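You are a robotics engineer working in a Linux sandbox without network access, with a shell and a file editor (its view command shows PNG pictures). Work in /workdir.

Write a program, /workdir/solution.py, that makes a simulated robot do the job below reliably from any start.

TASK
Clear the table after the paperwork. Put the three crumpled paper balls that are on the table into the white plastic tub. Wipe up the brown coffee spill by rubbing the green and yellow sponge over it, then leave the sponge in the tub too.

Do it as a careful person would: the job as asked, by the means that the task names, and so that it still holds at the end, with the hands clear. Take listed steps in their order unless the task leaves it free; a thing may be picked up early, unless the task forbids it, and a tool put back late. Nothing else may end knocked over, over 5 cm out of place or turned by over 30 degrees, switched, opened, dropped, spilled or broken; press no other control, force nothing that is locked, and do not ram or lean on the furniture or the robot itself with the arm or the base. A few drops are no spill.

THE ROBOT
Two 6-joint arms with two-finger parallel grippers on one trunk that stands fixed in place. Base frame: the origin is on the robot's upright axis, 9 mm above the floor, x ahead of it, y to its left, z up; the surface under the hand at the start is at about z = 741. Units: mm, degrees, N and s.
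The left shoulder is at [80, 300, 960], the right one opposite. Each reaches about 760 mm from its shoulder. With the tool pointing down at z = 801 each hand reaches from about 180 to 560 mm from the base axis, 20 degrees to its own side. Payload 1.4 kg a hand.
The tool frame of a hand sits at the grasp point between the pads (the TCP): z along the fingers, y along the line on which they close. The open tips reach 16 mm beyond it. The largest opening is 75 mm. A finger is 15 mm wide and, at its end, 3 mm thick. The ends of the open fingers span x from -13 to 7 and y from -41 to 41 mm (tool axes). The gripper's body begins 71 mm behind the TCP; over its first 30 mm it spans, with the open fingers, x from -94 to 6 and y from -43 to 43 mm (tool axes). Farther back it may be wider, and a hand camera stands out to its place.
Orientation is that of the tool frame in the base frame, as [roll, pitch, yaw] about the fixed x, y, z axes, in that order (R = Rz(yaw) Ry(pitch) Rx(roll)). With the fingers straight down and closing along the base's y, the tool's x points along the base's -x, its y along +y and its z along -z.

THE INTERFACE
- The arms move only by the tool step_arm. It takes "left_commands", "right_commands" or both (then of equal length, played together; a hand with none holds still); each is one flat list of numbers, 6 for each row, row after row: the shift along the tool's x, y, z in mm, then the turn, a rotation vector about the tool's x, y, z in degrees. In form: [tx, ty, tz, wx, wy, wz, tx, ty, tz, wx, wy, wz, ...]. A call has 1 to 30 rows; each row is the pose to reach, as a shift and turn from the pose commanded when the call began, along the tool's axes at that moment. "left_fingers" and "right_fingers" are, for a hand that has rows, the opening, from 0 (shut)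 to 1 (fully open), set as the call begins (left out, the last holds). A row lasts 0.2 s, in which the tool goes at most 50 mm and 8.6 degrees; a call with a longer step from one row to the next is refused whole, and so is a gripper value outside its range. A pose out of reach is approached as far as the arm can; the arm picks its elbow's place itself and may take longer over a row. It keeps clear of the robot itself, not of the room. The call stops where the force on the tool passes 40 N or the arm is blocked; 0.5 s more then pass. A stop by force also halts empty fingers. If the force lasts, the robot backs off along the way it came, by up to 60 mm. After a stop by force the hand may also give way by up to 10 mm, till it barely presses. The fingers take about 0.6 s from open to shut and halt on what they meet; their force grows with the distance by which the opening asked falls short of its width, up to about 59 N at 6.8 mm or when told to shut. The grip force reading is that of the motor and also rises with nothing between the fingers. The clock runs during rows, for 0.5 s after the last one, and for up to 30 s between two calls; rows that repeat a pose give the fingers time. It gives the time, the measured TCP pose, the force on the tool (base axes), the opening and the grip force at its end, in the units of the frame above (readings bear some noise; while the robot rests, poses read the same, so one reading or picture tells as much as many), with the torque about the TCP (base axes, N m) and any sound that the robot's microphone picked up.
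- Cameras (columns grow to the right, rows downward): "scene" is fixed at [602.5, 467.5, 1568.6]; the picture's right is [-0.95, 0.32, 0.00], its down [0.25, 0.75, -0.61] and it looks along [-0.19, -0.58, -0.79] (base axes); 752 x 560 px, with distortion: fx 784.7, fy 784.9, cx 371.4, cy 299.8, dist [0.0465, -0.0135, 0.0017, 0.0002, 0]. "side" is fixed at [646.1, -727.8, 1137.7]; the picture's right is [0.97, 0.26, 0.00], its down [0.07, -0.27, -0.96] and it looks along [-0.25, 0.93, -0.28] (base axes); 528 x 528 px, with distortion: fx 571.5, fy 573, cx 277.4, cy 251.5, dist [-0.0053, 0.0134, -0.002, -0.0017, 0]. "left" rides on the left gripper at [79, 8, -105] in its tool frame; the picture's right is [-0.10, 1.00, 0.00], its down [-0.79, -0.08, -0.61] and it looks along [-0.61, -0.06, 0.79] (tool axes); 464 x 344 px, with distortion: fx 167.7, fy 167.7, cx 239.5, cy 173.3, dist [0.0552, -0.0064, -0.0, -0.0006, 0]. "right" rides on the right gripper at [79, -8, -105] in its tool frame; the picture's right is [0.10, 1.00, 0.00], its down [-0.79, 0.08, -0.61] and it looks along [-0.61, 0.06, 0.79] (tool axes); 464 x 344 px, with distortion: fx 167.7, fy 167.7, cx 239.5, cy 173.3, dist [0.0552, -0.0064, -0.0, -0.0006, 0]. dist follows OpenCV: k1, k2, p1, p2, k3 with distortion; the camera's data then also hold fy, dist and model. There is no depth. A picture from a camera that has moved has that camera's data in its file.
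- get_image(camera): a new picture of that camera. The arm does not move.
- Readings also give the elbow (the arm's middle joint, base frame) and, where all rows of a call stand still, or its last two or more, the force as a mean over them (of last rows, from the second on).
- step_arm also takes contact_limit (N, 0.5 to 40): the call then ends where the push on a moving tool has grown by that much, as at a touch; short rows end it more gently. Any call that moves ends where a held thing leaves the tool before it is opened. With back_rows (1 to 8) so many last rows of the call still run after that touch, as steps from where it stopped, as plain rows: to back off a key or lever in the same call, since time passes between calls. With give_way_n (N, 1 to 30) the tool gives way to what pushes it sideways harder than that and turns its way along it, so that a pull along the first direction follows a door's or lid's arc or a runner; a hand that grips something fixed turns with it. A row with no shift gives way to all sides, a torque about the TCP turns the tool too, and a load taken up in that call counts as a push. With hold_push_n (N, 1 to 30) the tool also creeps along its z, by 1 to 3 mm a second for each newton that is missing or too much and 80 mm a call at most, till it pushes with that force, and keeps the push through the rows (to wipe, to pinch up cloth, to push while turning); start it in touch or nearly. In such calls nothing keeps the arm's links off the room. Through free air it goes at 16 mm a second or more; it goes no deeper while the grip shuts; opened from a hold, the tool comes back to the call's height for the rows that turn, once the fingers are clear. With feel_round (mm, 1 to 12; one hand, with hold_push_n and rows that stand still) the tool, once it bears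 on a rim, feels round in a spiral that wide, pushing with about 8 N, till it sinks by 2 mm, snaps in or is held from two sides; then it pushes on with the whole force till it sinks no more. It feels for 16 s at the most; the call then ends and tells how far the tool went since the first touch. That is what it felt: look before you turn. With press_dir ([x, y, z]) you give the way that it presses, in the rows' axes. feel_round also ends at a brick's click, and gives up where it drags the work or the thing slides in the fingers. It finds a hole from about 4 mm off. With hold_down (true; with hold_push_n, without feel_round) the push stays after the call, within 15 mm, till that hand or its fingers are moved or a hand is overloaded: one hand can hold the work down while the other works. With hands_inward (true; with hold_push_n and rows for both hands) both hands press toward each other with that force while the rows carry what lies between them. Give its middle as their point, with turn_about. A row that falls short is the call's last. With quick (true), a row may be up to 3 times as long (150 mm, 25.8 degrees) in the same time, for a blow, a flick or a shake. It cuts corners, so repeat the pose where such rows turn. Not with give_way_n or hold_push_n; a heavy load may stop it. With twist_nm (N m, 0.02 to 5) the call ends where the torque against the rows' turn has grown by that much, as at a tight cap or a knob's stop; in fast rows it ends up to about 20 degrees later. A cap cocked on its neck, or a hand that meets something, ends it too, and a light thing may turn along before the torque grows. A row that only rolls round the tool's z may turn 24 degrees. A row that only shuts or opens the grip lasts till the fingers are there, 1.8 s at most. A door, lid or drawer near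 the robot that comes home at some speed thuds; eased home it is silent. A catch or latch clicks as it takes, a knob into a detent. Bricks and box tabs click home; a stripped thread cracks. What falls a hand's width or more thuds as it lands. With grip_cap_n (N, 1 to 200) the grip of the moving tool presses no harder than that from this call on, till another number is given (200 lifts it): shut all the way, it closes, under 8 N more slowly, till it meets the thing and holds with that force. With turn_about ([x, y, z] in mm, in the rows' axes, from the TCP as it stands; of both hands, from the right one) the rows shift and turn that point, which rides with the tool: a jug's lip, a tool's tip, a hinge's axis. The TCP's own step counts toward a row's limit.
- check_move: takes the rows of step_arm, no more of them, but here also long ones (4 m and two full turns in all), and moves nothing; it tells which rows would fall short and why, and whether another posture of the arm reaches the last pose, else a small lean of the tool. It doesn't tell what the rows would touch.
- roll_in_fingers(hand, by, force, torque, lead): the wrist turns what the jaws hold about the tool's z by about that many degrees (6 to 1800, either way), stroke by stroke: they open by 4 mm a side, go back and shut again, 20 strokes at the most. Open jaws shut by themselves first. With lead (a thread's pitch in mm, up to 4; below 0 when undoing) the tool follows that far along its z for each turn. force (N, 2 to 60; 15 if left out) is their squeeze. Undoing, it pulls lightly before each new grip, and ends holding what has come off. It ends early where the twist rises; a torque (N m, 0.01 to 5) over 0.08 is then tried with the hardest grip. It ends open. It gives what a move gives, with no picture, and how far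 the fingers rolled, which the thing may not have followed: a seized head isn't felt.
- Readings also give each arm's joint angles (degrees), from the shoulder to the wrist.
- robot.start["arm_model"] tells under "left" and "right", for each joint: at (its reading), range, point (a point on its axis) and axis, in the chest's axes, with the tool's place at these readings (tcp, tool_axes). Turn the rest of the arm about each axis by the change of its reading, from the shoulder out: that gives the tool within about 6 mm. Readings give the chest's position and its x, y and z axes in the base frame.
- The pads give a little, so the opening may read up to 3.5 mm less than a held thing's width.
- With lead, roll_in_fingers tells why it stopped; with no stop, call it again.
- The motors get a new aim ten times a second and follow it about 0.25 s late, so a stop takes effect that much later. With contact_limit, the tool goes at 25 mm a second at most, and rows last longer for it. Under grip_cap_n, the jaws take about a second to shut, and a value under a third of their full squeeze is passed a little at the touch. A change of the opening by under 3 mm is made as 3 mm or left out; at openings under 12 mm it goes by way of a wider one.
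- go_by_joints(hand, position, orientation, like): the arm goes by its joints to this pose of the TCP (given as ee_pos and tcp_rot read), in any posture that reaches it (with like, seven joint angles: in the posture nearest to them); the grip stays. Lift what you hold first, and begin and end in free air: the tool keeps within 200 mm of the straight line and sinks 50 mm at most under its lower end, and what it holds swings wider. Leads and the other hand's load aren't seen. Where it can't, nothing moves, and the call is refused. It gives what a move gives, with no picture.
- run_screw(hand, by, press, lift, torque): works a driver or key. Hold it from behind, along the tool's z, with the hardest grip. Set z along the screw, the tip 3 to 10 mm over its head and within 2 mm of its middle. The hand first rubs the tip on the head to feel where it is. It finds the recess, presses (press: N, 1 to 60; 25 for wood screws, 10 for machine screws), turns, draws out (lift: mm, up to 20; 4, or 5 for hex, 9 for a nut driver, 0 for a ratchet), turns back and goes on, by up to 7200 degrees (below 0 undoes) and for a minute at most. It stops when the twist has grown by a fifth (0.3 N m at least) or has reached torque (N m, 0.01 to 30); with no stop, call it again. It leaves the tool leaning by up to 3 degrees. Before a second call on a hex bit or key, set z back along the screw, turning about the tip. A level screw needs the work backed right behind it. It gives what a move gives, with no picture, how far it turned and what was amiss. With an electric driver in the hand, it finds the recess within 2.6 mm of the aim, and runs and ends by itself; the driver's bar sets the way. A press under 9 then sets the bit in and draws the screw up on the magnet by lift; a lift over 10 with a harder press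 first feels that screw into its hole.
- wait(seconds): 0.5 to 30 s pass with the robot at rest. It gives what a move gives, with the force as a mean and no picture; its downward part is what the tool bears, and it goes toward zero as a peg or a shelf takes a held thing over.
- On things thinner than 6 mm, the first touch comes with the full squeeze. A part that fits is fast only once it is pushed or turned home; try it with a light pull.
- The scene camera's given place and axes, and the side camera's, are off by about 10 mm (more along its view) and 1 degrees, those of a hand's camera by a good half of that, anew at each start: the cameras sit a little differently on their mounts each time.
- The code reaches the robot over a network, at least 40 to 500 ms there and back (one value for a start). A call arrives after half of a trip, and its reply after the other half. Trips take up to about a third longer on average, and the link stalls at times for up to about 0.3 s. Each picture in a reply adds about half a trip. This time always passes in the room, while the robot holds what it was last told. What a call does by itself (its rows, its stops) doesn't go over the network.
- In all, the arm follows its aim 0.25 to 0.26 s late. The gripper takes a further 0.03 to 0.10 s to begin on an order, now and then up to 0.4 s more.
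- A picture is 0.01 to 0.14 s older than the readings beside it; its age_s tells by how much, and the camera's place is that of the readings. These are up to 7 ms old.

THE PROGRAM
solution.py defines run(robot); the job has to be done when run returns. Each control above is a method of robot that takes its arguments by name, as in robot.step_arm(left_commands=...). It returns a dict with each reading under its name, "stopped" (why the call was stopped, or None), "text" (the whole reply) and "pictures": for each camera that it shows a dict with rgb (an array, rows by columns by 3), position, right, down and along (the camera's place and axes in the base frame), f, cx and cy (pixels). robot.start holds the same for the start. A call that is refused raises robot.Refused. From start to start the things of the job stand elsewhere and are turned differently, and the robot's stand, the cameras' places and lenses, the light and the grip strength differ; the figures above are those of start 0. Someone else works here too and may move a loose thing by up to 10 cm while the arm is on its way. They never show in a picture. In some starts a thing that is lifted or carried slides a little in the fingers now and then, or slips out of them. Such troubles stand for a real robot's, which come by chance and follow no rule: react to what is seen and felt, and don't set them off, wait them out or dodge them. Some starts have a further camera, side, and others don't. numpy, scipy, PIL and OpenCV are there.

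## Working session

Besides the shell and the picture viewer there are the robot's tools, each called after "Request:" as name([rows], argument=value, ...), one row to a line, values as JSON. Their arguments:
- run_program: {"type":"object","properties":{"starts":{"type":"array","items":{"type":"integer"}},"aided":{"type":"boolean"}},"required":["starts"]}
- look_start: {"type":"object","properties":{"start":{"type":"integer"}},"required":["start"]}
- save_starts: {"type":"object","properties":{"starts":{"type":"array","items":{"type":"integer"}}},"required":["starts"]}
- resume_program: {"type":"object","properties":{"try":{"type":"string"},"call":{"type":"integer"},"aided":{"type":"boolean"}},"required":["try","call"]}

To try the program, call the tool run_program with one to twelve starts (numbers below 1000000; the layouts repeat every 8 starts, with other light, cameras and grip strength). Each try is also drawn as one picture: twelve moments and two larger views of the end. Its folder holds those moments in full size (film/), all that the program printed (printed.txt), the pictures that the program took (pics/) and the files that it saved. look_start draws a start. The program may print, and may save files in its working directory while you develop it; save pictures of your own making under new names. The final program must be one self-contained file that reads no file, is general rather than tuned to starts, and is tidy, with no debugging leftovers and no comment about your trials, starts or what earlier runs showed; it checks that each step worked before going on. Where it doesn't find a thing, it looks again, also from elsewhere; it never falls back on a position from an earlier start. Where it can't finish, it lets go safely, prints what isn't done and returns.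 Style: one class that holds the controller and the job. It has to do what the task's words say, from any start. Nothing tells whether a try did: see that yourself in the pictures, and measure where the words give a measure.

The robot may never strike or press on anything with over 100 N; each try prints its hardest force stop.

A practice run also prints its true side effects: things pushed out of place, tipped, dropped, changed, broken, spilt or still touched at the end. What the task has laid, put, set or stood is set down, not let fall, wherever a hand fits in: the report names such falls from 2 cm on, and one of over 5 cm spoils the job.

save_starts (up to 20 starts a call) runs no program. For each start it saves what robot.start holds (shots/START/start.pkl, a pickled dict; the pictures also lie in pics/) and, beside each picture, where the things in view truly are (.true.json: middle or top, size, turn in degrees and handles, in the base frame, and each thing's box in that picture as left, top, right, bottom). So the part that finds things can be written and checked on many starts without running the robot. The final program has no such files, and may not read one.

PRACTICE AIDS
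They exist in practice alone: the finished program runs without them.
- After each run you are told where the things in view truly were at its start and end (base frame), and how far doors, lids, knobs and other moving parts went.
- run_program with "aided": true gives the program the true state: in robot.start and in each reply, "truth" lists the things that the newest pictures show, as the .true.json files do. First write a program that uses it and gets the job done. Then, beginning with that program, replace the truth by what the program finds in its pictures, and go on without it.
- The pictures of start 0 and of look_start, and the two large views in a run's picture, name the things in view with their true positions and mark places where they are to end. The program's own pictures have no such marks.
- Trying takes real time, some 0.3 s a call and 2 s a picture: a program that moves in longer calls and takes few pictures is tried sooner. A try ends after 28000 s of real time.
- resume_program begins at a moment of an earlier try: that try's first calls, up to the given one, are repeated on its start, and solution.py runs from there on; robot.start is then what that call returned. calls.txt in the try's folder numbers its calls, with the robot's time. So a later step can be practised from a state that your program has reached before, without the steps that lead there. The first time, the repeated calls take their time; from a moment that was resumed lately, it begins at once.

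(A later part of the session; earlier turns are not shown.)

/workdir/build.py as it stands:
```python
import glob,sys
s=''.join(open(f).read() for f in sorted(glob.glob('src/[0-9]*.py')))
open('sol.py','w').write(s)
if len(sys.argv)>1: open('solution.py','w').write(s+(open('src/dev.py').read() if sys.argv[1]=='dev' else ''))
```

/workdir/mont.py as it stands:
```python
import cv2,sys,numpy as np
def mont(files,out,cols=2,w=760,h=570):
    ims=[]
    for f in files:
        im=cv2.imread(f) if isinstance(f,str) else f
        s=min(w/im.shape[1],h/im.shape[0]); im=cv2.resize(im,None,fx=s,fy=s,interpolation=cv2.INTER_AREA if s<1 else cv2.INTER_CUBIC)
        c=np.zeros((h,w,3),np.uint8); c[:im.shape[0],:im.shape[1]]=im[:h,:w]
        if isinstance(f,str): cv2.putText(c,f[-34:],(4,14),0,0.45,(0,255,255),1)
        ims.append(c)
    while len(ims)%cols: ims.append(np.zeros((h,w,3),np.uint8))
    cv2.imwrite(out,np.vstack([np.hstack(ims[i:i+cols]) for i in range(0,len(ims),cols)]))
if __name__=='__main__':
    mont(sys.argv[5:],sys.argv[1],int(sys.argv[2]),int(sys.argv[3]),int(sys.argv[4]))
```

```bash
cd /workdir && P=runs/023_start264203/pics; python mont.py v/a.png 3 620 462 $P/162_right.png $P/188_right.png $P/191_right.png $P/192_scene.png $P/208_side.png $P/218_right.png; cat src/dev.py
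```

```text
# ---- development recorder
import pickle, time, traceback
np.set_printoptions(precision=1, suppress=True, linewidth=200)
_LOG = []
def _say(*a):
    _LOG.append(' '.join(str(x) for x in a))
def _fmt(x):
    if isinstance(x, SimpleNamespace):
        d = vars(x)
        if 'count' in d: return 'kind%d' % x.count
        if 'log' in d: return 'v:' + x.name
        o = ('B' if x.kind is BALL else 'S') if 'kind' in d else ''
        if 'hand' in d: o += x.hand[0]
        if d.get('pose') is not None: o += _fmt(x.pose)
        if 'grip' in d: o += 'g' + _fmt(x.grip[:3, 3])
        return o + ''.join(' %s=%.1f' % (k, d[k]) for k in ('cost', 'total', 'votes', 'score') if k in d)
    if isinstance(x, np.ndarray):
        if x.shape == (4, 4): return '(%.0f %.0f %.0f|%.0f t%.0f)' % (*x[:3, 3], np.degrees(np.arctan2(-x[0, 1], x[1, 1])), np.degrees(np.arccos(min(1, abs(x[2, 2])))))
        return str(x.round(0).astype(int)) if x.size <= 6 and x.ndim == 1 else 'arr%s' % (x.shape,)
    if isinstance(x, (list, tuple)): return '[' + ', '.join(map(_fmt, x[:5])) + ']'
    if callable(x): return ''
    return '%.1f' % x if isinstance(x, float) else str(x)
class _Rec:
    def __init__(s, robot):
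        s.r = robot; s.start = robot.start; s.Refused = robot.Refused; s.calls = []
    def __getattr__(s, name):
        def f(**kw):
            r = getattr(s.r, name)(**kw)
            s.calls.append((name, kw, {k: v for k, v in r.items() if k != 'pictures'}))
            n = len(s.calls)
            extra = [k + ':' + str(v)[:150] for k, v in r.items() if v and k not in s.start and k != 'truth' and 'joints allow' not in k and 'mean force' not in k]
            if r.get('stopped') or extra: _say('   #%d' % n, 'STOP' if r.get('stopped') else '', r.get('stopped') or '', *extra)
            return r
        return f
def _wrap(name):
    f = getattr(DeskClearer, name)
    def g(self, *a, **k):
        n0 = len(self.robot.calls)
        r = f(self, *a, **k); x = ''
        if name == 'set_fingers': x = 'w=%.1f f=%.1f tool %s trail %s F%s' % (self.opening(a[0]), self.reading[a[0] + '_grasp_force'], _fmt(self.tool(a[0])), _fmt((self.aim[a[0]] - self.read_pose(a[0]))[:3, 3]), self.reading[a[0] + '_contact_force'])
        if name in ('track_tub', 'calibrate'): x = _fmt(self.tub)
        if name == 'calibrate': x += str({h: self.error[h].round(1).tolist() for h in HANDS})
        if name == 'take_stock': x = _fmt(self.loose) + (_fmt(self.spill.mean(0)) if self.spill is not None else '')
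        if name == 'look': x = 'pic%d' % sum(c[0] == 'get_image' for c in self.robot.calls); a = ()
        if name == 'pick_up': x = _fmt(self.held)
        if name == 'plan_grasp' and a[2].__name__ == '<lambda>': return r
        _say('#%d-%d' % (n0, len(self.robot.calls)), name, *map(_fmt, a), '->', _fmt(r), x)
        return r
    setattr(DeskClearer, name, g)
for _n in 'set_fingers track_tub calibrate take_stock refind close_look pick_up set_down relay plan_grasp stow wipe rub balls_in_tub count_in_tub coffee_left slide_tub plan_tub_shift'.split():
    if hasattr(DeskClearer, _n): _wrap(_n)
def run(robot):
    rec = _Rec(robot); t = time.process_time()
    try: DeskClearer(rec).run()
    except Exception: _say(traceback.format_exc()); print(traceback.format_exc()[-600:])
    pickle.dump(({k: v for k, v in robot.start.items()}, rec.calls), open('rec.pkl', 'wb'))
    open('log.txt', 'w').write('\n'.join(_LOG) + '\n')
    print('calls', len(rec.calls), 'cpu %.0f' % (time.process_time() - t))
```

View /workdir/v/a.png

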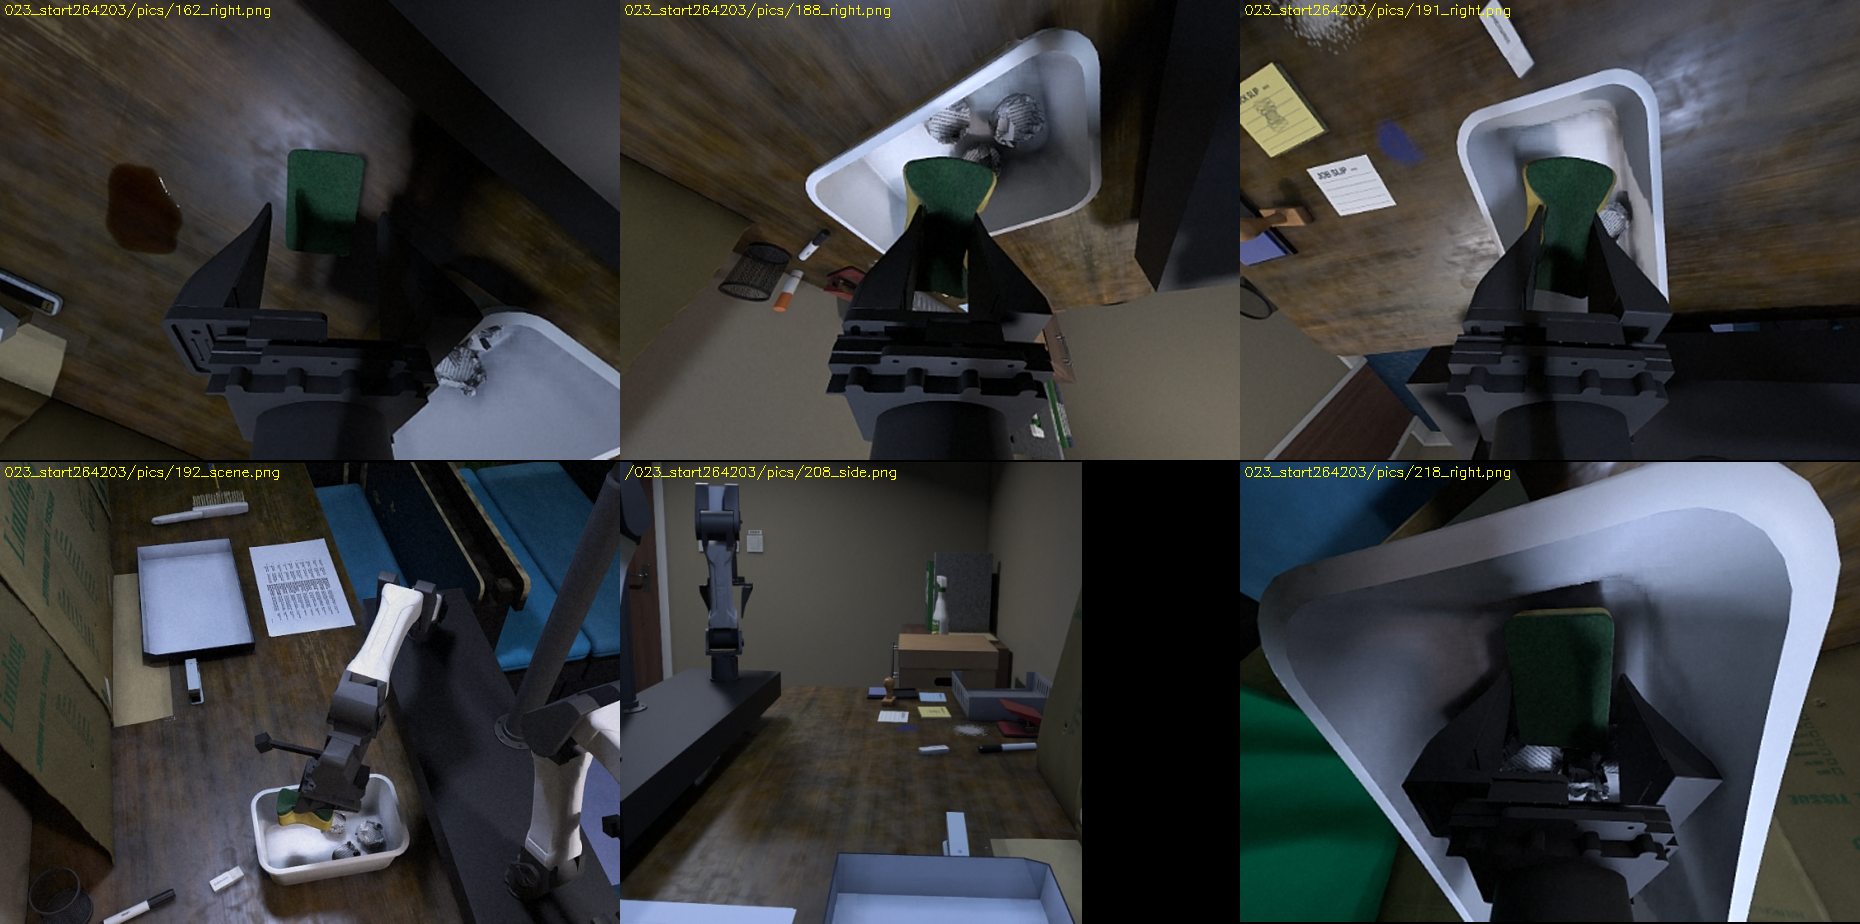

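```bash
cd /workdir && cp solution.py final_v2.py && python t42.py 023 && python build.py dev
```

```text
(no output)
```

View /workdir/v/a.png

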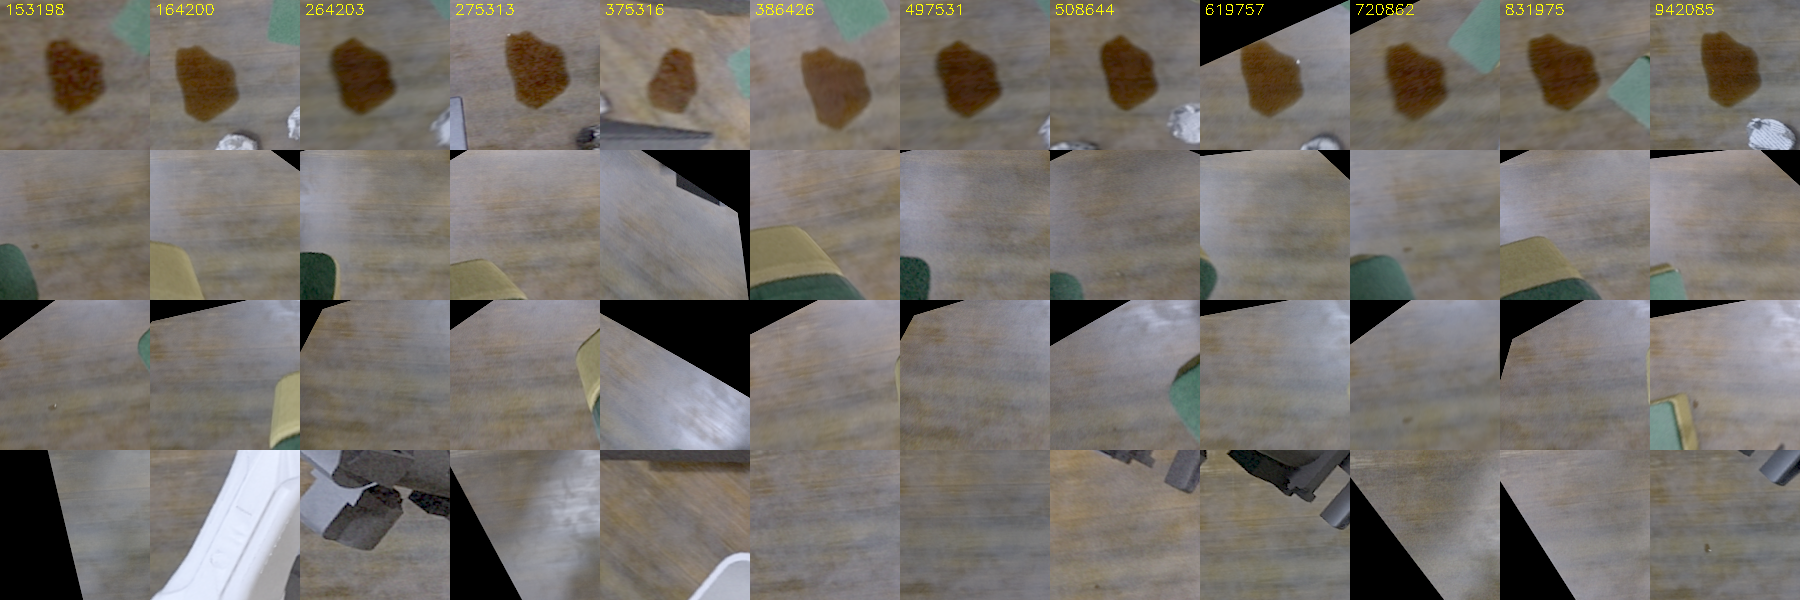

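Request:
run_program(starts=[264203,164200,386426], aided=true)

```text
start 264203: the program ran to its end; ended at 509 s after 214 calls; force stops 0; side effects: sponge on the floor; waste on the floor; tub was pushed out of place; tub was dropped, not set down; picture: runs/024_start264203/film.png
truly, at the start (base frame, mm): paper ball middle [674.0, -147.0, 765.0], turned -117.0 degrees; white tub middle [347.0, 87.0, 794.0], turned -178.0 degrees; paper ball middle [455.0, -85.0, 765.0], turned -16.0 degrees; paper ball middle [690.0, -24.0, 764.0], turned 67.0 degrees; sponge middle [264.0, -83.0, 761.0]; stapler arm middle [578.0, -328.0, 784.0], turned to -0.0 degrees (shut 0.0, open 5.0); loose job slip middle [452.0, 451.0, 745.0], its own corners [[415.0, 504.0, 745.0], [415.0, 399.0, 745.0], [489.0, 399.0, 745.0], [489.0, 504.0, 745.0]], 100% lying open; staple carrier middle [578.0, -328.0, 772.0], turned to -0.0 degrees (shut 0.0, open 10.0); staple magazine middle [578.0, -312.0, 768.0], slid to 0.0 (shut 0.0, open 60.0); stapler middle [578.0, -329.0, 752.0], turned -178.0 degrees; eraser middle [552.0, 160.0, 750.0], turned -158.0 degrees; slip pad middle [556.0, 485.0, 748.0], turned -83.0 degrees; rubber stamp middle [432.0, 581.0, 783.0], turned -98.0 degrees; marker pen middle [711.0, 190.0, 754.0], turned -163.0 degrees; cardboard tray middle [562.0, -604.0, 769.0], turned -178.0 degrees; punch lever middle [756.0, 351.0, 800.0], turned to -0.0 degrees (shut 0.0, open 17.0)
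truly, at the end (base frame, mm): paper ball middle [-27.0, -848.0, 468.0], turned -113.0 degrees; third printed page middle [278.0, -640.0, 745.0], its own corners [[381.0, -459.0, 745.0], [165.0, -465.0, 745.0], [175.0, -821.0, 748.0], [390.0, -815.0, 746.0]], 100% lying open; first printed page middle [279.0, -643.0, 745.0], its own corners [[383.0, -463.0, 745.0], [167.0, -467.0, 745.0], [175.0, -823.0, 749.0], [391.0, -818.0, 747.0]], 100% lying open; second printed page middle [280.0, -642.0, 745.0], its own corners [[385.0, -462.0, 745.0], [169.0, -466.0, 745.0], [175.0, -821.0, 748.0], [391.0, -818.0, 747.0]], 100% lying open
truly, parts that move: stapler arm turns from 0 (shut) to 5 (open) degrees: -0 at the start, -0 to -0 on the way, -0 at the end; staple carrier turns from 0 (shut) to 10 (open) degrees: -0 at the start, -0 to -0 on the way, -0 at the end; staple magazine slides from 0 (shut) to 60 (open) mm: 0 at the start, 0 to 0 on the way, 0 at the end; punch lever turns from 0 (shut) to 17 (open) degrees: -0 at the start, -0 to -0 on the way, -0 at the end; punch pins slides from 0 (shut) to 9 (open) mm: -0 at the start, -0 to -0 on the way, -0 at the end
The desk is cleared.
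calls 214 cpu 41

start 164200: the program ran to its end; ended at 434 s after 183 calls; force stops 0; side effects: none; picture: runs/024_start164200/film.png
truly, at the start (base frame, mm): paper ball middle [610.0, -200.0, 767.0], turned -171.0 degrees; white tub middle [460.0, 64.0, 796.0], turned -176.0 degrees; paper ball middle [565.0, -95.0, 767.0], turned -83.0 degrees; paper ball middle [715.0, 25.0, 766.0], turned -58.0 degrees; sponge middle [425.0, -96.0, 763.0]; loose job slip middle [552.0, 431.0, 747.0], its own corners [[514.0, 482.0, 747.0], [517.0, 377.0, 747.0], [591.0, 380.0, 747.0], [587.0, 485.0, 747.0]], 100% lying open; rubber stamp middle [528.0, 560.0, 785.0], turned -96.0 degrees; stapler arm middle [704.0, -343.0, 786.0], turned to -0.0 degrees (shut 0.0, open 5.0); staple magazine middle [703.0, -327.0, 770.0], slid to 0.0 (shut 0.0, open 60.0); staple carrier middle [704.0, -344.0, 774.0], turned to -0.0 degrees (shut 0.0, open 10.0); slip pad middle [655.0, 468.0, 750.0], turned -81.0 degrees; eraser middle [662.0, 143.0, 752.0], turned -156.0 degrees; stapler middle [704.0, -344.0, 754.0], turned -177.0 degrees; third printed page middle [414.0, -665.0, 747.0], its own corners [[511.0, -481.0, 747.0], [295.0, -494.0, 747.0], [317.0, -849.0, 750.0], [532.0, -836.0, 748.0]], 100% lying open; second printed page middle [416.0, -667.0, 747.0], its own corners [[515.0, -483.0, 747.0], [299.0, -494.0, 747.0], [317.0, -850.0, 750.0], [533.0, -839.0, 749.0]], 100% lying open; first printed page middle [415.0, -668.0, 747.0], its own corners [[513.0, -484.0, 747.0], [298.0, -496.0, 747.0], [317.0, -851.0, 751.0], [533.0, -840.0, 749.0]], 100% lying open
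truly, at the end (base frame, mm): paper ball middle [408.0, 30.0, 770.0], turned -65.0 degrees; white tub middle [448.0, 64.0, 797.0], turned -174.0 degrees; paper ball middle [361.0, 60.0, 770.0], turned -79.0 degrees; paper ball middle [456.0, 57.0, 770.0], turned -130.0 degrees; sponge middle [505.0, 63.0, 789.0]
truly, parts that move: stapler arm turns from 0 (shut) to 5 (open) degrees: -0 at the start, -0 to -0 on the way, -0 at the end; staple magazine slides from 0 (shut) to 60 (open) mm: 0 at the start, 0 to 0 on the way, 0 at the end; staple carrier turns from 0 (shut) to 10 (open) degrees: -0 at the start, -0 to -0 on the way, -0 at the end; punch lever turns from 0 (shut) to 17 (open) degrees: -0 at the start, -0 to -0 on the way, -0 at the end; punch pins slides from 0 (shut) to 9 (open) mm: -0 at the start, -0 to -0 on the way, -0 at the end
The desk is cleared.
calls 183 cpu 60

start 386426: the program ran to its end; ended at 543 s after 225 calls; force stops 0; side effects: none; picture: runs/024_start386426/film.png
truly, at the start (base frame, mm): paper ball middle [689.0, -131.0, 778.0], turned 120.0 degrees; white tub middle [513.0, 129.0, 808.0], turned -174.0 degrees; paper ball middle [728.0, 94.0, 779.0], turned -92.0 degrees; paper ball middle [734.0, 16.0, 778.0], turned -98.0 degrees; sponge middle [448.0, -162.0, 774.0]; loose job slip middle [594.0, 499.0, 758.0], its own corners [[554.0, 549.0, 758.0], [560.0, 444.0, 758.0], [634.0, 449.0, 758.0], [627.0, 554.0, 758.0]], 100% lying open; third printed page middle [490.0, -601.0, 758.0], its own corners [[581.0, -414.0, 758.0], [366.0, -434.0, 758.0], [399.0, -788.0, 761.0], [614.0, -768.0, 760.0]], 100% lying open; second printed page middle [493.0, -602.0, 758.0], its own corners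 [[586.0, -416.0, 758.0], [370.0, -434.0, 758.0], [400.0, -788.0, 762.0], [615.0, -771.0, 760.0]], 100% lying open; first printed page middle [492.0, -604.0, 759.0], its own corners [[584.0, -417.0, 759.0], [369.0, -436.0, 759.0], [400.0, -790.0, 762.0], [615.0, -772.0, 760.0]], 100% lying open; eraser middle [713.0, 215.0, 764.0], turned -154.0 degrees; stapler arm middle [770.0, -270.0, 798.0], turned to -0.0 degrees (shut 0.0, open 5.0); rubber stamp middle [566.0, 627.0, 797.0], turned -94.0 degrees; staple carrier middle [770.0, -271.0, 786.0], turned to -0.0 degrees (shut 0.0, open 10.0); staple magazine middle [769.0, -254.0, 782.0], slid to 0.0 (shut 0.0, open 60.0); stapler middle [770.0, -271.0, 766.0], turned -175.0 degrees; slip pad middle [696.0, 540.0, 762.0], turned -79.0 degrees
truly, at the end (base frame, mm): paper ball middle [425.0, 137.0, 781.0], turned 122.0 degrees; white tub middle [507.0, 130.0, 808.0], turned -177.0 degrees; paper ball middle [498.0, 134.0, 782.0], turned 4.0 degrees; paper ball middle [471.0, 93.0, 784.0], turned -23.0 degrees; sponge middle [569.0, 132.0, 777.0]
truly, parts that move: stapler arm turns from 0 (shut) to 5 (open) degrees: -0 at the start, -0 to -0 on the way, -0 at the end; staple carrier turns from 0 (shut) to 10 (open) degrees: -0 at the start, -0 to -0 on the way, -0 at the end; staple magazine slides from 0 (shut) to 60 (open) mm: 0 at the start, 0 to 0 on the way, 0 at the end; punch lever turns from 0 (shut) to 17 (open) degrees: -0 at the start, -0 to -0 on the way, -0 at the end; punch pins slides from 0 (shut) to 9 (open) mm: -0 at the start, -0 to -0 on the way, -0 at the end
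The desk is cleared.
calls 225 cpu 90
```

```bash
cd /workdir && tail -32 runs/024_start264203/log.txt | cut -c1-220; cat calls.py; cat ev; cat common.py
```

```text
#124-125 set_fingers left 75.0 -> None w=75.0 f=0.1 tool (349 212 838|1 t1) trail [ 0  3 -2] F[-2.4, 0.5, 0.6]
#129-129 track_tub [v:left, v:scene] -> None (350 129 843|0 t0)
#116-129 slide_tub (352 132 843|1 t0) -> None 
#129-129 plan_grasp right S(254 -79 761|31 t0)  -> r(256 -75 771|31 t21) cost=6.1 total=8.2 
#129-129 plan_grasp left S(254 -79 761|31 t0)  -> l(252 -78 774|-149 t40) cost=9.1 total=12.3 
#135-135 track_tub [v:right, v:scene] -> None (349 129 843|0 t0)
#135-135 refind S(254 -79 761|31 t0) [v:right, v:scene] -> S(254 -77 761|31 t0) 
#135-135 plan_grasp right S(254 -77 761|31 t0)  -> r(253 -77 774|31 t21) cost=4.3 total=6.4 
#138-138 close_look v:right S(254 -77 761|31 t0) -> (253 -77 761|30 t0) 
#142-143 set_fingers right 0 14.0 -> None w=41.7 f=8.9 tool (250 -79 773|31 t21) trail [ 1 -1 -3] F[-0.1, 0.6, 1.1]
#129-145 pick_up right S(254 -79 761|31 t0)  -> True Srg[-7  0  9]
#145-155 rub arr(12, 4, 4) -> None 
#159-159 coffee_left [v:right, v:right] -> arr(0, 3) 
#116-159 wipe -> True 
#162-162 track_tub [v:right, v:scene] -> None (347 134 843|0 t0)
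#165-165 track_tub [v:right, v:scene] -> None (354 130 843|1 t0)
#167-168 set_fingers right 75.0 -> None w=74.0 f=0.2 tool (416 129 795|162 t14) trail [ -1  -4 -17] F[-1.9, -0.9, 3.0]
#170-171 set_fingers right 75.0 -> None w=74.0 f=0.0 tool (404 109 894|162 t10) trail [ 3  4 16] F[-0.2, -0.2, -4.4]
#165-171 set_down (414 127 787|162 t13) 45 -> S(410 133 785|162 t0) votes=5.0 
#176-176 track_tub [v:left, v:scene] -> None (354 130 843|1 t0)
#171-176 count_in_tub kind1 -> 0 
#196-196 track_tub [v:scene, v:side, v:left, v:left, v:left] -> None (354 130 843|1 t0)
#196-196 take_stock [v:scene, v:side, v:left, v:left, v:left] -> None [][ 383 -224  746]
#199-199 track_tub [v:left, v:scene] -> None (354 130 843|1 t0)
#196-199 count_in_tub kind1 -> 0 
#159-199 stow kind1 -> True 
#202-202 track_tub [v:left, v:scene] -> None (354 130 843|1 t0)
#205-206 set_fingers left 0 18.0 -> None w=0.0 f=0.1 tool (353 210 835|1 t0) trail [-1  1 -3] F[-2.0, 0.1, 1.0]
#207-208 set_fingers left 75.0 -> None w=74.4 f=0.2 tool (335 172 833|2 t0) trail [0 0 2] F[1.5, -0.3, -1.1]
   #210   heard:thud, thud, thud, thud
#212-212 track_tub [v:left, v:scene] -> None (338 91 843|2 t0)
#199-212 slide_tub (338 91 843|2 t0) -> None 
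# calls.py run a b : compact readings
from common import *
import sys
S,C=loadrec('runs/'+sys.argv[1])
for n in range(int(sys.argv[2]),min(int(sys.argv[3]),len(C))+1):
    name,kw,r=C[n-1]
    if name=='get_image': print(n,kw['camera'],[(t['name'][-4:],[int(x) for x in t['centre']],t.get('yaw'),t.get('tilt')) for t in r.get('truth') or [] if t['name'] in('sponge','white tub')+(('paper ball',) if len(sys.argv)>4 else ())]);continue
    h='left' if 'left_commands' in kw else 'right'
    print(n,h[0],'t%.0f'%r['t'],len(kw.get(h+'_commands',[]))//6,np.round(r[h+'_ee_pos']).astype(int),'w',r[h+'_grip_width'],'g',r[h+'_grasp_force'],'F',np.round(r[h+'_contact_force']).astype(int),r['stopped'] or '',*[str(v)[:80] for k,v in r.items() if 'sound' in k or 'hear' in k])
#!/bin/bash
# events of note in a run
./lg $1 ${2:-120} | grep 'STOP\|-> False\|-> None $\|take_stock\|relay\|count_in\|coffee_left\|Error\|sound\|thud' | grep -v ' rub ' | sed 's/stopped in row [0-9]* ([a-z]* hand)://; s/; the commanded.*//; s/take_stock -> None/stock/; s/coffee_left \[.*\] -> arr/cof/; s/ v[0-9.]*//g' | tail -n +2 | tr '\n' ' '; echo
import json,glob,pickle,numpy as np,os
def truth(s):
    th={}
    for f in glob.glob(f'shots/{s}/pics/*.true.json'):
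        for t in json.load(open(f))['things']:
            th[(t['name'],tuple(t['centre']))]=t
    return list(th.values())
def start(s): return pickle.load(open(f'shots/{s}/start.pkl','rb'))
def allstarts(): return sorted(int(x) for x in os.listdir('shots'))
from scipy.spatial.transform import Rotation as Rot
from scipy.optimize import least_squares
def camR(p): return np.array([p['right'],p['down'],p['along']],float).T
def proj(p,X,R=None,C=None):
    R=camR(p) if R is None else R; C=np.array(p['position']) if C is None else C
    Y=(np.asarray(X,float)-C)@R; x=Y[...,0]/Y[...,2]; y=Y[...,1]/Y[...,2]
    k1,k2,p1,p2,k3=p.get('dist',[0]*5); r2=x*x+y*y; g=1+k1*r2+k2*r2*r2+k3*r2**3
    return np.stack([p['f']*(x*g+2*p1*x*y+p2*(r2+2*x*x))+p['cx'],p.get('fy',p['f'])*(y*g+p1*(r2+2*y*y)+2*p2*x*y)+p['cy']],-1)
def corners(t):
    s=np.array(t['size'])/2
    c=np.array([[i,j,k] for i in(-1,1) for j in(-1,1) for k in(-1,1)])*s
    return Rot.from_euler('z',t['yaw'],degrees=True).apply(c)+t['centre']
def truecam(p,things,shape,prior=30.):
    U=[t for t in things if 'box' in t and 'size' in t and t.get('tilt',9)==0 and t['name']!='marker pen']
    R0=camR(p);C0=np.array(p['position'],float)
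    keep=[]
    for t in U:
        Y=(corners(t)-C0)@R0
        if (Y[:,2]>20).all() and (np.hypot(Y[:,0],Y[:,1])/Y[:,2]).max()<1.9: keep.append(t)
    B=[t for t in things if t['name']=='paper ball' and 'box' in t and 0<t['box'][0] and t['box'][2]<shape[1] and 0<t['box'][1] and t['box'][3]<shape[0]]
    def res(x):
        R=Rot.from_rotvec(np.radians(x[3:])).as_matrix()@R0; C=C0+x[:3]; r=[x[:3]/prior,x[3:]/10]
        for t in keep:
            u=proj(p,corners(t),R,C); r.append(np.r_[u.min(0),u.max(0)]-t['box'])
        for t in B:
            u=proj(p,corners(t),R,C); b=np.array(t['box']); r.append(0.5*((u.min(0)+u.max(0))/2-(b[:2]+b[2:])/2))
        return np.concatenate(r)
    s=least_squares(res,np.zeros(6),loss='soft_l1')
    sd=np.sqrt(np.diag(np.linalg.inv(s.jac.T@s.jac)))*0.5
    return s.x,len(keep),len(B),np.sqrt(np.mean(s.fun[6:]**2)) if len(s.fun)>6 else 0,sd
def pose(d,h):
    T=np.eye(4);T[:3,:3]=Rot.from_euler('xyz',d[h+'_tcp_rot'],degrees=True).as_matrix();T[:3,3]=d[h+'_ee_pos'];return T
import cv2
def loadpic(f):
    p=json.load(open(f[:-4]+'.json'))
    for k in('position','right','down','along','dist'): p[k]=np.array(p[k],float)
    p['rgb']=cv2.imread(f)[...,::-1].copy();return p
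def gam(im,g=0.55): return (255*(im/255.)**g).astype(np.uint8)
def loadrun(d):
    L=pickle.load(open(d+'/log.pkl','rb'))
    F=sorted((f for f in glob.glob(d+'/pics/*.png') if not os.path.basename(f).startswith('000')),key=lambda f:int(os.path.basename(f).split('_')[0]))
    for e,f in zip(L,F): e['file']=f;e['pic']=loadpic(f)
    return L
def shot(s):
    from sol import DeskClearer,SimpleNamespace
    d=start(s);J=DeskClearer(SimpleNamespace(start=d));J.tub,out=pickle.load(open(f'cal/s{s}.pkl','rb'));J.desk=J.tub[2,3]-98
    for n,(e,w) in out.items(): J.error[n]=e;J.white[n]=w
    return J,[J.make_view(n,d['pictures'][n]) for n in out]
def patch(J,v,c,ext=45,n=60):
    from sol import unit,UP
    r=unit(np.array(c,float)-v.pose[:3,3]);a=unit(np.cross(r,UP));b=np.cross(r,a);t=np.linspace(-ext,ext,n)
    u=J.project(v,c+t[None,:,None]*a+t[:,None,None]*b).astype(np.float32)
    im=cv2.remap(v.picture['rgb'],u[...,0],u[...,1],cv2.INTER_LINEAR)
    return np.clip((im+6.)*np.exp(-J.white[v.name])-6,0,255).astype(np.uint8)[...,::-1]
def loadrec(d):
    S,C=pickle.load(open(d+'/rec.pkl','rb'))
    F=sorted((f for f in glob.glob(d+'/pics/*.png') if not os.path.basename(f).startswith('000')),key=lambda f:int(os.path.basename(f).split('_')[0]))
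    for c,f in zip([c for c in C if c[0]=='get_image'],F): c[2]['file']=f
    return S,C
class Replay:
    "feeds a recorded run back; stops when the calls differ in kind"
    class Refused(Exception): pass
    def __init__(s,d): s.start,s.C=loadrec(d);s.n=0
    def __getattr__(s,name):
        def f(**kw):
            c=s.C[s.n];s.n+=1
            assert c[0]==name and kw.get('camera')==c[1].get('camera'),(s.n,name,c[0])
            return dict(c[2],pictures={kw['camera']:loadpic(c[2]['file'])} if name=='get_image' else {})
        return f
def recviews(d):
    "calibrated controller and all views of a recorded run (cached calibration)"
    from sol import DeskClearer,SimpleNamespace,HANDS,WORK_AREA
    S,C=loadrec(d);J=DeskClearer(SimpleNamespace(start=S));V=[]
    n0=int([l for l in open(d+'/log.txt') if ' calibrate ' in l][-1][1:].split('-')[0])
    for n,c in enumerate(C,1):
        if c[0]=='get_image': v=J.make_view(c[1]['camera'],loadpic(c[2]['file']));v.n=n;v.truth=c[2].get('truth');v.file=c[2]['file'];V.append(v)
        elif 'left_ee_pos' in c[2]: J.reading=c[2]
    V0=[v for v in V if v.n<=n0][-20:]
    if os.path.exists(d+'/cal.pkl'): J.tub,J.desk,J.error,J.white,J.mount=pickle.load(open(d+'/cal.pkl','rb'))
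    else:
        J.tub=J.spot_tub([v for v in V0 if v.name not in HANDS] if n0<40 else V0[-20:]).pose
        for h in HANDS: J.calibrate_mount(h,[v for v in V0 if v.name==h])
        for v in V0: J.place_view(v)
        J.calibrate(V0);pickle.dump((J.tub,J.desk,J.error,J.white,J.mount),open(d+'/cal.pkl','wb'))
    for v in V: J.place_view(v)
    return J,V,V0
def world(s):
    "controller whose map is the truth of a start"
    from sol import DeskClearer,SimpleNamespace,frame,turn,BALL,SPONGE,level_grid,WORK_AREA,outside_box,within
    J=DeskClearer(SimpleNamespace(start=start(s)));G=level_grid(*WORK_AREA,0,4.);J.clutter=np.full(G.shape[:2],500.)
    for t in truth(s):
        P=frame(np.array(t.get('centre',[0,0,0]),float),turn('z',t.get('yaw',0)))
        if t['name']=='white tub': J.desk=P[2,3]-50;P[2,3]+=47;J.tub=P
        elif t['name']=='paper ball': J.loose.append(SimpleNamespace(kind=BALL,pose=frame(P[:3,3]),size=t['size']))
        elif t['name']=='sponge': J.loose.append(SimpleNamespace(kind=SPONGE,pose=P))
        elif 'size' in t and 'page' not in t['name']: J.clutter=np.minimum(J.clutter,outside_box(within(P,G),np.array(t['size'])/2,0))
    return J
```

```bash
cd /workdir && python calls.py 024_start264203 160 176 b; grep -h -B3 'set_down' runs/02[124]*/log.txt runs/01[1-7]*/log.txt | grep -v '^--' | grep 'set_fingers\|set_down' | awk '/set_down/{ if ($0 ~ /-> S/) {print a; print b; print $0} } {a=b; b=$0}' | sed 's/set_fingers//; s/-> None//' | cut -c1-130 | paste - - - | awk -F'\t' '{sub(/.*F/,"F",$2); sub(/.*set_down/,"goal",$3); sub(/->.*/,"",$3); print $1,$2,$3}'
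```

```text
160 r t381 10 [322  98 938] w 35.2 g 8.3 F [-2 -4 -1] 
161 right [('ball', [339, 86, 768], -50.0, 15), (' tub', [358, 125, 795], -180.0, 0), ('ball', [270, 124, 767], -47.0, 36), ('ball', [334, 128, 773], 4.0, 77), ('onge', [343, 95, 915], None, None)]
162 scene [('ball', [339, 86, 768], -50.0, 15), (' tub', [358, 125, 795], -180.0, 0), ('ball', [270, 124, 767], -47.0, 36), ('ball', [334, 128, 773], 4.0, 77), ('onge', [343, 95, 915], None, None)]
163 r t387 23 [400 126 928] w 35.2 g 8.5 F [-2 -6 -1] 
164 right [('ball', [339, 86, 768], -50.0, 15), (' tub', [358, 125, 795], -180.0, 0), ('ball', [270, 124, 767], -47.0, 36), ('ball', [334, 128, 773], 4.0, 77), ('onge', [400, 121, 897], None, None)]
165 scene [('ball', [339, 86, 768], -50.0, 15), (' tub', [358, 125, 795], -180.0, 0), ('ball', [270, 124, 767], -47.0, 36), ('ball', [334, 128, 773], 4.0, 77), ('onge', [400, 121, 897], None, None)]
166 r t390 8 [406 129 852] w 35.2 g 8.5 F [-4 -5  2] 
167 r t392 7 [410 135 796] w 35.2 g 9.5 F [-3 -1  3] 
168 r t394 4 [411 135 796] w 74.0 g 0.2 F [-2 -1  3] 
169 r t396 6 [402 119 820] w 74.0 g 0.2 F [ 6 10 -4] 
170 r t398 6 [400 114 895] w 74.0 g 0.1 F [-1 -1 -4] 
171 r t400 4 [400 114 895] w 74.0 g 0.0 F [ 0  0 -4] 
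172 r t406 30 [ 287 -282 1032] w 74.1 g 0.0 F [4 1 3] 
173 r t412 24 [  24 -437 1006] w 74.1 g 0.1 F [ 1 -2  0] 
174 l t418 28 [357 126 934] w 75.0 g 0.1 F [-2  2  0] 
175 left [('ball', [76, -489, 1005], 46.0, 9), (' tub', [36, -475, 1024], -84.0, 12), ('ball', [48, -563, 1011], 57.0, 35), ('ball', [26, -503, 998], 104.0, 113), ('onge', [34, -428, 985], None, None)]
176 scene [('ball', [76, -489, 1005], 46.0, 9), (' tub', [36, -475, 1024], -84.0, 12), ('ball', [48, -563, 1011], 57.0, 35), ('ball', [26, -503, 998], 104.0, 113), ('onge', [34, -428, 985], None, None)]
#158-159  right 75.0  w=75.2 f=0.1 tool (504 -120 788|-20 t32) trail [-9 -2 -8] F[-1.2, -1.0, 1.2] F[0.4, 0.4, -2.1] goal (497 -119 786|-20 t31) 45 
#169-170  right 75.0  w=75.0 f=0.0 tool (502 -120 788|-20 t32) trail [-4 -1 -6] F[0.0, -1.2, 1.4] F[0.2, 0.2, -2.1] goal (496 -118 787|-20 t31) 45 
#146-147  right 75.0  w=74.5 f=0.0 tool (310 33 770|78 t30) trail [ -3  -1 -13] F[-1.6, -1.3, 0.9] F[0.1, -0.4, -2.1] goal (310 32 769|78 t30) 20 
#174-175  left 75.0  w=75.0 f=0.1 tool (461 263 779|-67 t20) trail [ 0  1 -3] F[-1.9, -1.3, 1.1] F[0.6, 0.9, -2.3] goal (462 262 781|-67 t20) 45 
#163-164  right 75.0  w=75.0 f=0.1 tool (422 154 799|87 t32) trail [  0  -3 -10] F[-1.4, -1.2, 1.5] F[0.8, -0.5, -1.5] goal (420 152 800|87 t31) 45 
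#166-167  right 75.0  w=74.9 f=0.1 tool (309 11 781|-14 t10) trail [ 0 -1 -4] F[-1.3, -1.5, 3.1] F[0.9, 0.7, -1.9] goal (311 10 782|-14 t10) 20 
#194-195  left 75.0  w=75.0 f=0.1 tool (489 241 793|-87 t17) trail [-3  0 -6] F[-0.7, 0.0, 2.0] F[-0.1, 0.0, -2.5] goal (488 241 794|-87 t17) 45 
#146-147  right 75.0  w=74.9 f=0.1 tool (310 32 767|63 t30) trail [ -3  -3 -11] F[0.1, 1.5, 2.2] F[0.1, -0.8, -1.7] goal (310 31 768|64 t30) 20 
#174-175  left 75.0  w=74.5 f=0.1 tool (464 265 779|-66 t20) trail [-1  0 -4] F[-0.5, 0.1, 1.5] F[-0.1, -1.1, -1.8] goal (463 263 780|-66 t20) 45 
#169-170  right 75.0  w=73.0 f=0.1 tool (489 -254 786|121 t17) trail [ 0 -1 -3] F[0.0, 0.5, 2.7] F[0.5, -0.4, -2.3] goal (490 -255 788|121 t17) 45 
#145-146  right 75.0  w=74.6 f=0.0 tool (311 33 775|61 t31) trail [ -1   0 -10] F[-0.6, 0.8, 1.3] F[0.5, -0.3, -1.8] goal (311 32 776|61 t30) 20 
#173-174  left 75.0  w=74.9 f=0.0 tool (490 224 784|-72 t20) trail [-2  0 -6] F[0.5, -0.3, 1.8] F[0.4, -0.8, -2.5] goal (490 224 785|-72 t20) 45 
#158-159  right 75.0  w=75.2 f=0.0 tool (499 -121 786|-20 t32) trail [-5 -2 -6] F[0.1, -0.3, 2.0] F[0.1, 0.3, -2.4] goal (495 -119 786|-20 t31) 45 
#169-170  right 75.0  w=74.7 f=0.0 tool (502 -122 789|-21 t32) trail [-4 -1 -7] F[-2.0, -0.7, 1.5] F[-0.4, 0.0, -2.3] goal (496 -120 787|-21 t31) 45 
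#158-159  right 75.0  w=74.9 f=0.1 tool (503 -120 794|-19 t27) trail [-4  1 -6] F[0.7, 0.5, 2.1] F[-0.9, 0.1, -3.0] goal (499 -118 794|-19 t26) 45 
#147-148  right 75.0  w=75.0 f=0.0 tool (429 -216 798|30 t9) trail [-3  3 -9] F[-1.6, -1.3, 3.0] F[0.3, -0.4, -2.2] goal (428 -213 794|30 t9) 45 
#172-173  right 75.0  w=74.9 f=0.0 tool (484 76 783|-1 t32) trail [ -6  -4 -20] F[-2.9, -3.3, 2.3] F[-0.9, -2.5, -1.7] goal (478 72 775|-1 t30) 45 
#167-168  right 75.0  w=74.0 f=0.2 tool (416 129 795|162 t14) trail [ -1  -4 -17] F[-1.9, -0.9, 3.0] F[-0.2, -0.2, -4.4] goal (414 127 787|162 t13) 45 
#201-202  right 75.0  w=74.9 f=0.0 tool (485 156 803|96 t41) trail [  1  -1 -11] F[-4.2, -3.2, 0.7] F[-4.9, -4.4, -1.0] goal (485 155 794|96 t41) 45 
#149-150  right 68.0  w=67.7 f=0.1 tool (408 -430 783|-27 t30) trail [-3  0 -6] F[0.1, 0.2, 2.3] F[-0.1, 1.0, -2.2] goal (407 -428 782|-27 t30) 20 
#168-169  right 68.0  w=67.7 f=0.1 tool (431 -370 783|2 t11) trail [-2  3 -7] F[-0.6, -0.2, 1.8] F[-0.6, 0.2, -1.1] goal (430 -370 781|3 t10) 20 
#204-205  right 68.0  w=68.0 f=0.3 tool (500 -138 798|131 t1) trail [ -5  -3 -13] F[0.2, 0.9, 2.1] F[-0.5, 0.0, -2.3] goal (496 -141 793|131 t0) 45 
#171-172  right 68.0  w=67.8 f=0.3 tool (431 152 799|84 t32) trail [ -1  -6 -12] F[-1.4, 0.2, 2.2] F[5.1, 5.9, 0.8] goal (431 148 796|84 t31) 45 
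#154-155  right 68.0  w=68.3 f=0.1 tool (333 -7 770|29 t11) trail [ -3  -3 -14] F[0.3, 0.5, 2.4] F[0.8, 0.7, -2.0] goal (331 -9 767|29 t10) 20 
#181-182  left 68.0  w=68.3 f=0.0 tool (489 216 773|2 t25) trail [-2  2 -5] F[0.7, -0.7, 2.2] F[1.6, -0.1, -1.3] goal (488 216 774|2 t25) 45 
#158-159  right 68.0  w=68.4 f=0.0 tool (447 152 800|82 t32) trail [  0  -3 -15] F[-3.6, -1.5, 2.0] F[5.2, 5.9, 0.1] goal (446 149 795|83 t31) 45 
#278-279  right 68.0  w=67.8 f=0.1 tool (309 -48 782|-4 t9) trail [-2 -1 -9] F[-0.2, -0.5, 2.2] F[-0.4, 0.0, -1.3] goal (308 -50 781|-4 t10) 20 
#305-306  left 68.0  w=67.8 f=0.1 tool (415 162 789|-71 t20) trail [-1 -1 -4] F[-0.4, 0.3, 1.1] F[1.7, -0.5, -2.6] goal (415 162 790|-71 t20) 45 
#147-148  right 68.0  w=68.2 f=0.1 tool (391 -11 787|-6 t0) trail [  0  -2 -11] F[-1.6, -0.1, 1.2] F[0.2, 0.2, -0.1] goal (391 -10 787|-6 t0) 20 
#174-175  left 68.0  w=67.7 f=0.0 tool (401 175 792|-84 t20) trail [ 0  0 -2] F[0.5, 0.3, 1.8] F[-0.7, 0.4, -2.5] goal (401 174 794|-84 t20) 45 
#156-157  right 75.0  w=74.9 f=0.0 tool (408 169 789|13 t36) trail [ -1  -1 -10] F[-2.9, -4.1, 1.9] F[0.2, 0.1, -2.0] goal (405 171 789|13 t36) 45 
#208-209  right 75.0  w=75.1 f=0.0 tool (334 -9 777|31 t30) trail [-1 -3 -9] F[-0.1, 0.0, 0.6] F[0.1, 0.0, -1.6] goal (332 -9 778|31 t30) 20 
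#236-237  left 75.0  w=75.1 f=0.0 tool (459 254 789|-68 t20) trail [-2  2 -3] F[-1.4, -0.1, 1.2] F[0.1, 0.0, -1.2] goal (459 255 791|-68 t20) 45 
#167-168  right 75.0  w=75.0 f=0.1 tool (308 -31 772|16 t10) trail [ 1  0 -8] F[-2.8, -0.6, 1.3] F[1.0, 0.5, -2.6] goal (310 -30 774|16 t10) 20 
#195-196  left 75.0  w=75.0 f=0.1 tool (400 219 782|-77 t20) trail [-1  1 -3] F[-1.8, -1.3, 2.2] F[0.2, -0.5, -2.0] goal (400 219 783|-77 t20) 45 
#158-159  right 75.0  w=74.6 f=0.0 tool (446 135 797|99 t31) trail [  0  -2 -10] F[0.3, 1.8, 0.8] F[-0.1, -1.0, -2.3] goal (445 134 797|100 t31) 45 
#147-148  right 75.0  w=74.9 f=0.2 tool (501 -238 796|120 t11) trail [ -7   0 -14] F[-0.3, 0.1, 2.9] F[0.1, -0.6, -2.9] goal (494 -236 789|120 t9) 45 
#163-164  right 75.0  w=75.0 f=0.0 tool (431 174 798|11 t37) trail [ -2  -2 -13] F[-1.8, -1.7, 1.6] F[-0.6, -2.0, -1.8] goal (428 174 798|11 t36) 45 
#156-157  right 75.0  w=74.8 f=0.0 tool (330 -9 768|59 t11) trail [ -2  -1 -10] F[0.8, 0.4, 2.2] F[0.1, -0.2, -1.7] goal (330 -10 768|59 t10) 20 
#184-185  left 75.0  w=75.0 f=0.1 tool (489 224 773|-71 t20) trail [-1  1 -3] F[-2.2, -0.2, 1.2] F[0.8, -0.1, -2.0] goal (490 224 776|-71 t20) 45 
#155-156  right 75.0  w=75.0 f=0.1 tool (453 151 785|-7 t41) trail [  0  -1 -10] F[-3.0, -4.7, 1.5] F[-0.2, -0.6, -2.6] goal (453 153 787|-7 t41) 45 
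#279-280  right 75.0  w=75.0 f=0.1 tool (499 159 809|80 t44) trail [ -9  -9 -32] F[-1.0, -0.2, 2.8] F[1.0, 0.9, -0.8] goal (488 152 790|80 t41) 45 
#165-166  right 75.0  w=75.1 f=0.0 tool (406 142 788|117 t22) trail [ -4  -4 -13] F[2.8, 3.1, 2.5] F[-2.9, -3.2, -1.2] goal (403 139 786|117 t21) 45 
#221-222  right 75.0  w=75.0 f=0.1 tool (501 170 807|19 t53) trail [ -4  -8 -28] F[-1.4, -2.2, 2.8] F[0.9, -0.2, -2.0] goal (495 163 794|19 t50) 45 
#308-309  left 75.0  w=74.9 f=0.1 tool (478 179 783|-78 t20) trail [-1 -2 -5] F[-3.1, 1.8, 2.1] F[-1.1, 0.0, -2.1] goal (480 180 783|-78 t20) 45 
#301-302  left 75.0  w=74.8 f=0.0 tool (407 221 779|-76 t20) trail [-2 -1 -5] F[-0.5, -0.8, 2.1] F[0.3, 0.0, -2.3] goal (406 222 778|-76 t20) 45 
#163-164  right 75.0  w=74.9 f=0.1 tool (428 -27 774|-43 t20) trail [ -1  -2 -11] F[-0.3, 0.2, 1.7] F[0.2, -0.1, -1.4] goal (428 -28 774|-43 t20) 20 
#188-189  right 75.0  w=74.9 f=0.1 tool (428 153 802|85 t27) trail [  1  -1 -12] F[0.5, 0.1, 1.4] F[-2.0, -4.2, -1.1] goal (425 150 786|86 t26) 45 
#154-155  right 75.0  w=74.7 f=0.0 tool (457 116 793|6 t35) trail [ 0 -1 -8] F[-3.0, -3.4, 0.6] F[-2.5, -3.5, -1.5] goal (457 115 791|6 t35) 45 
#163-164  right 75.0  w=74.9 f=0.0 tool (289 -28 781|-36 t4) trail [-2 -2 -3] F[0.1, 1.1, 1.2] F[0.8, 0.5, -2.4] goal (288 -28 782|-36 t5) 20 
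#191-192  left 75.0  w=74.9 f=0.1 tool (414 165 790|-71 t20) trail [-1  1 -4] F[-1.0, -1.0, 1.4] F[-0.2, 0.6, -1.9] goal (414 165 790|-71 t20) 45 
#200-201  right 75.0  w=74.8 f=0.0 tool (383 41 786|99 t13) trail [ 5 -2 -5] F[-2.1, -2.3, 0.9] F[1.5, 0.3, -1.7] goal (384 40 787|99 t13) 45 
#152-153  right 75.0  w=74.6 f=0.0 tool (312 -28 786|27 t1) trail [ -2  -3 -11] F[-0.3, -0.6, 2.7] F[0.0, 0.6, -1.1] goal (310 -30 783|27 t0) 20 
#180-181  left 75.0  w=75.0 f=0.0 tool (403 190 790|-83 t20) trail [-2  1 -3] F[-1.6, 0.1, 1.4] F[0.7, 1.5, -2.6] goal (401 190 792|-83 t20) 45 
#129-130  right 75.0  w=75.0 f=0.1 tool (413 -330 784|-14 t40) trail [-1  0 -2] F[-0.3, -0.3, 1.4] F[0.4, 1.5, -2.9] goal (413 -331 784|-14 t40) 20 
#168-169  right 75.0  w=74.1 f=0.0 tool (523 -141 816|131 t8) trail [-17  -8 -34] F[-0.7, 0.9, 8.8] F[-0.5, -0.6, -2.8] goal (507 -149 789|131 t5) 45 
```

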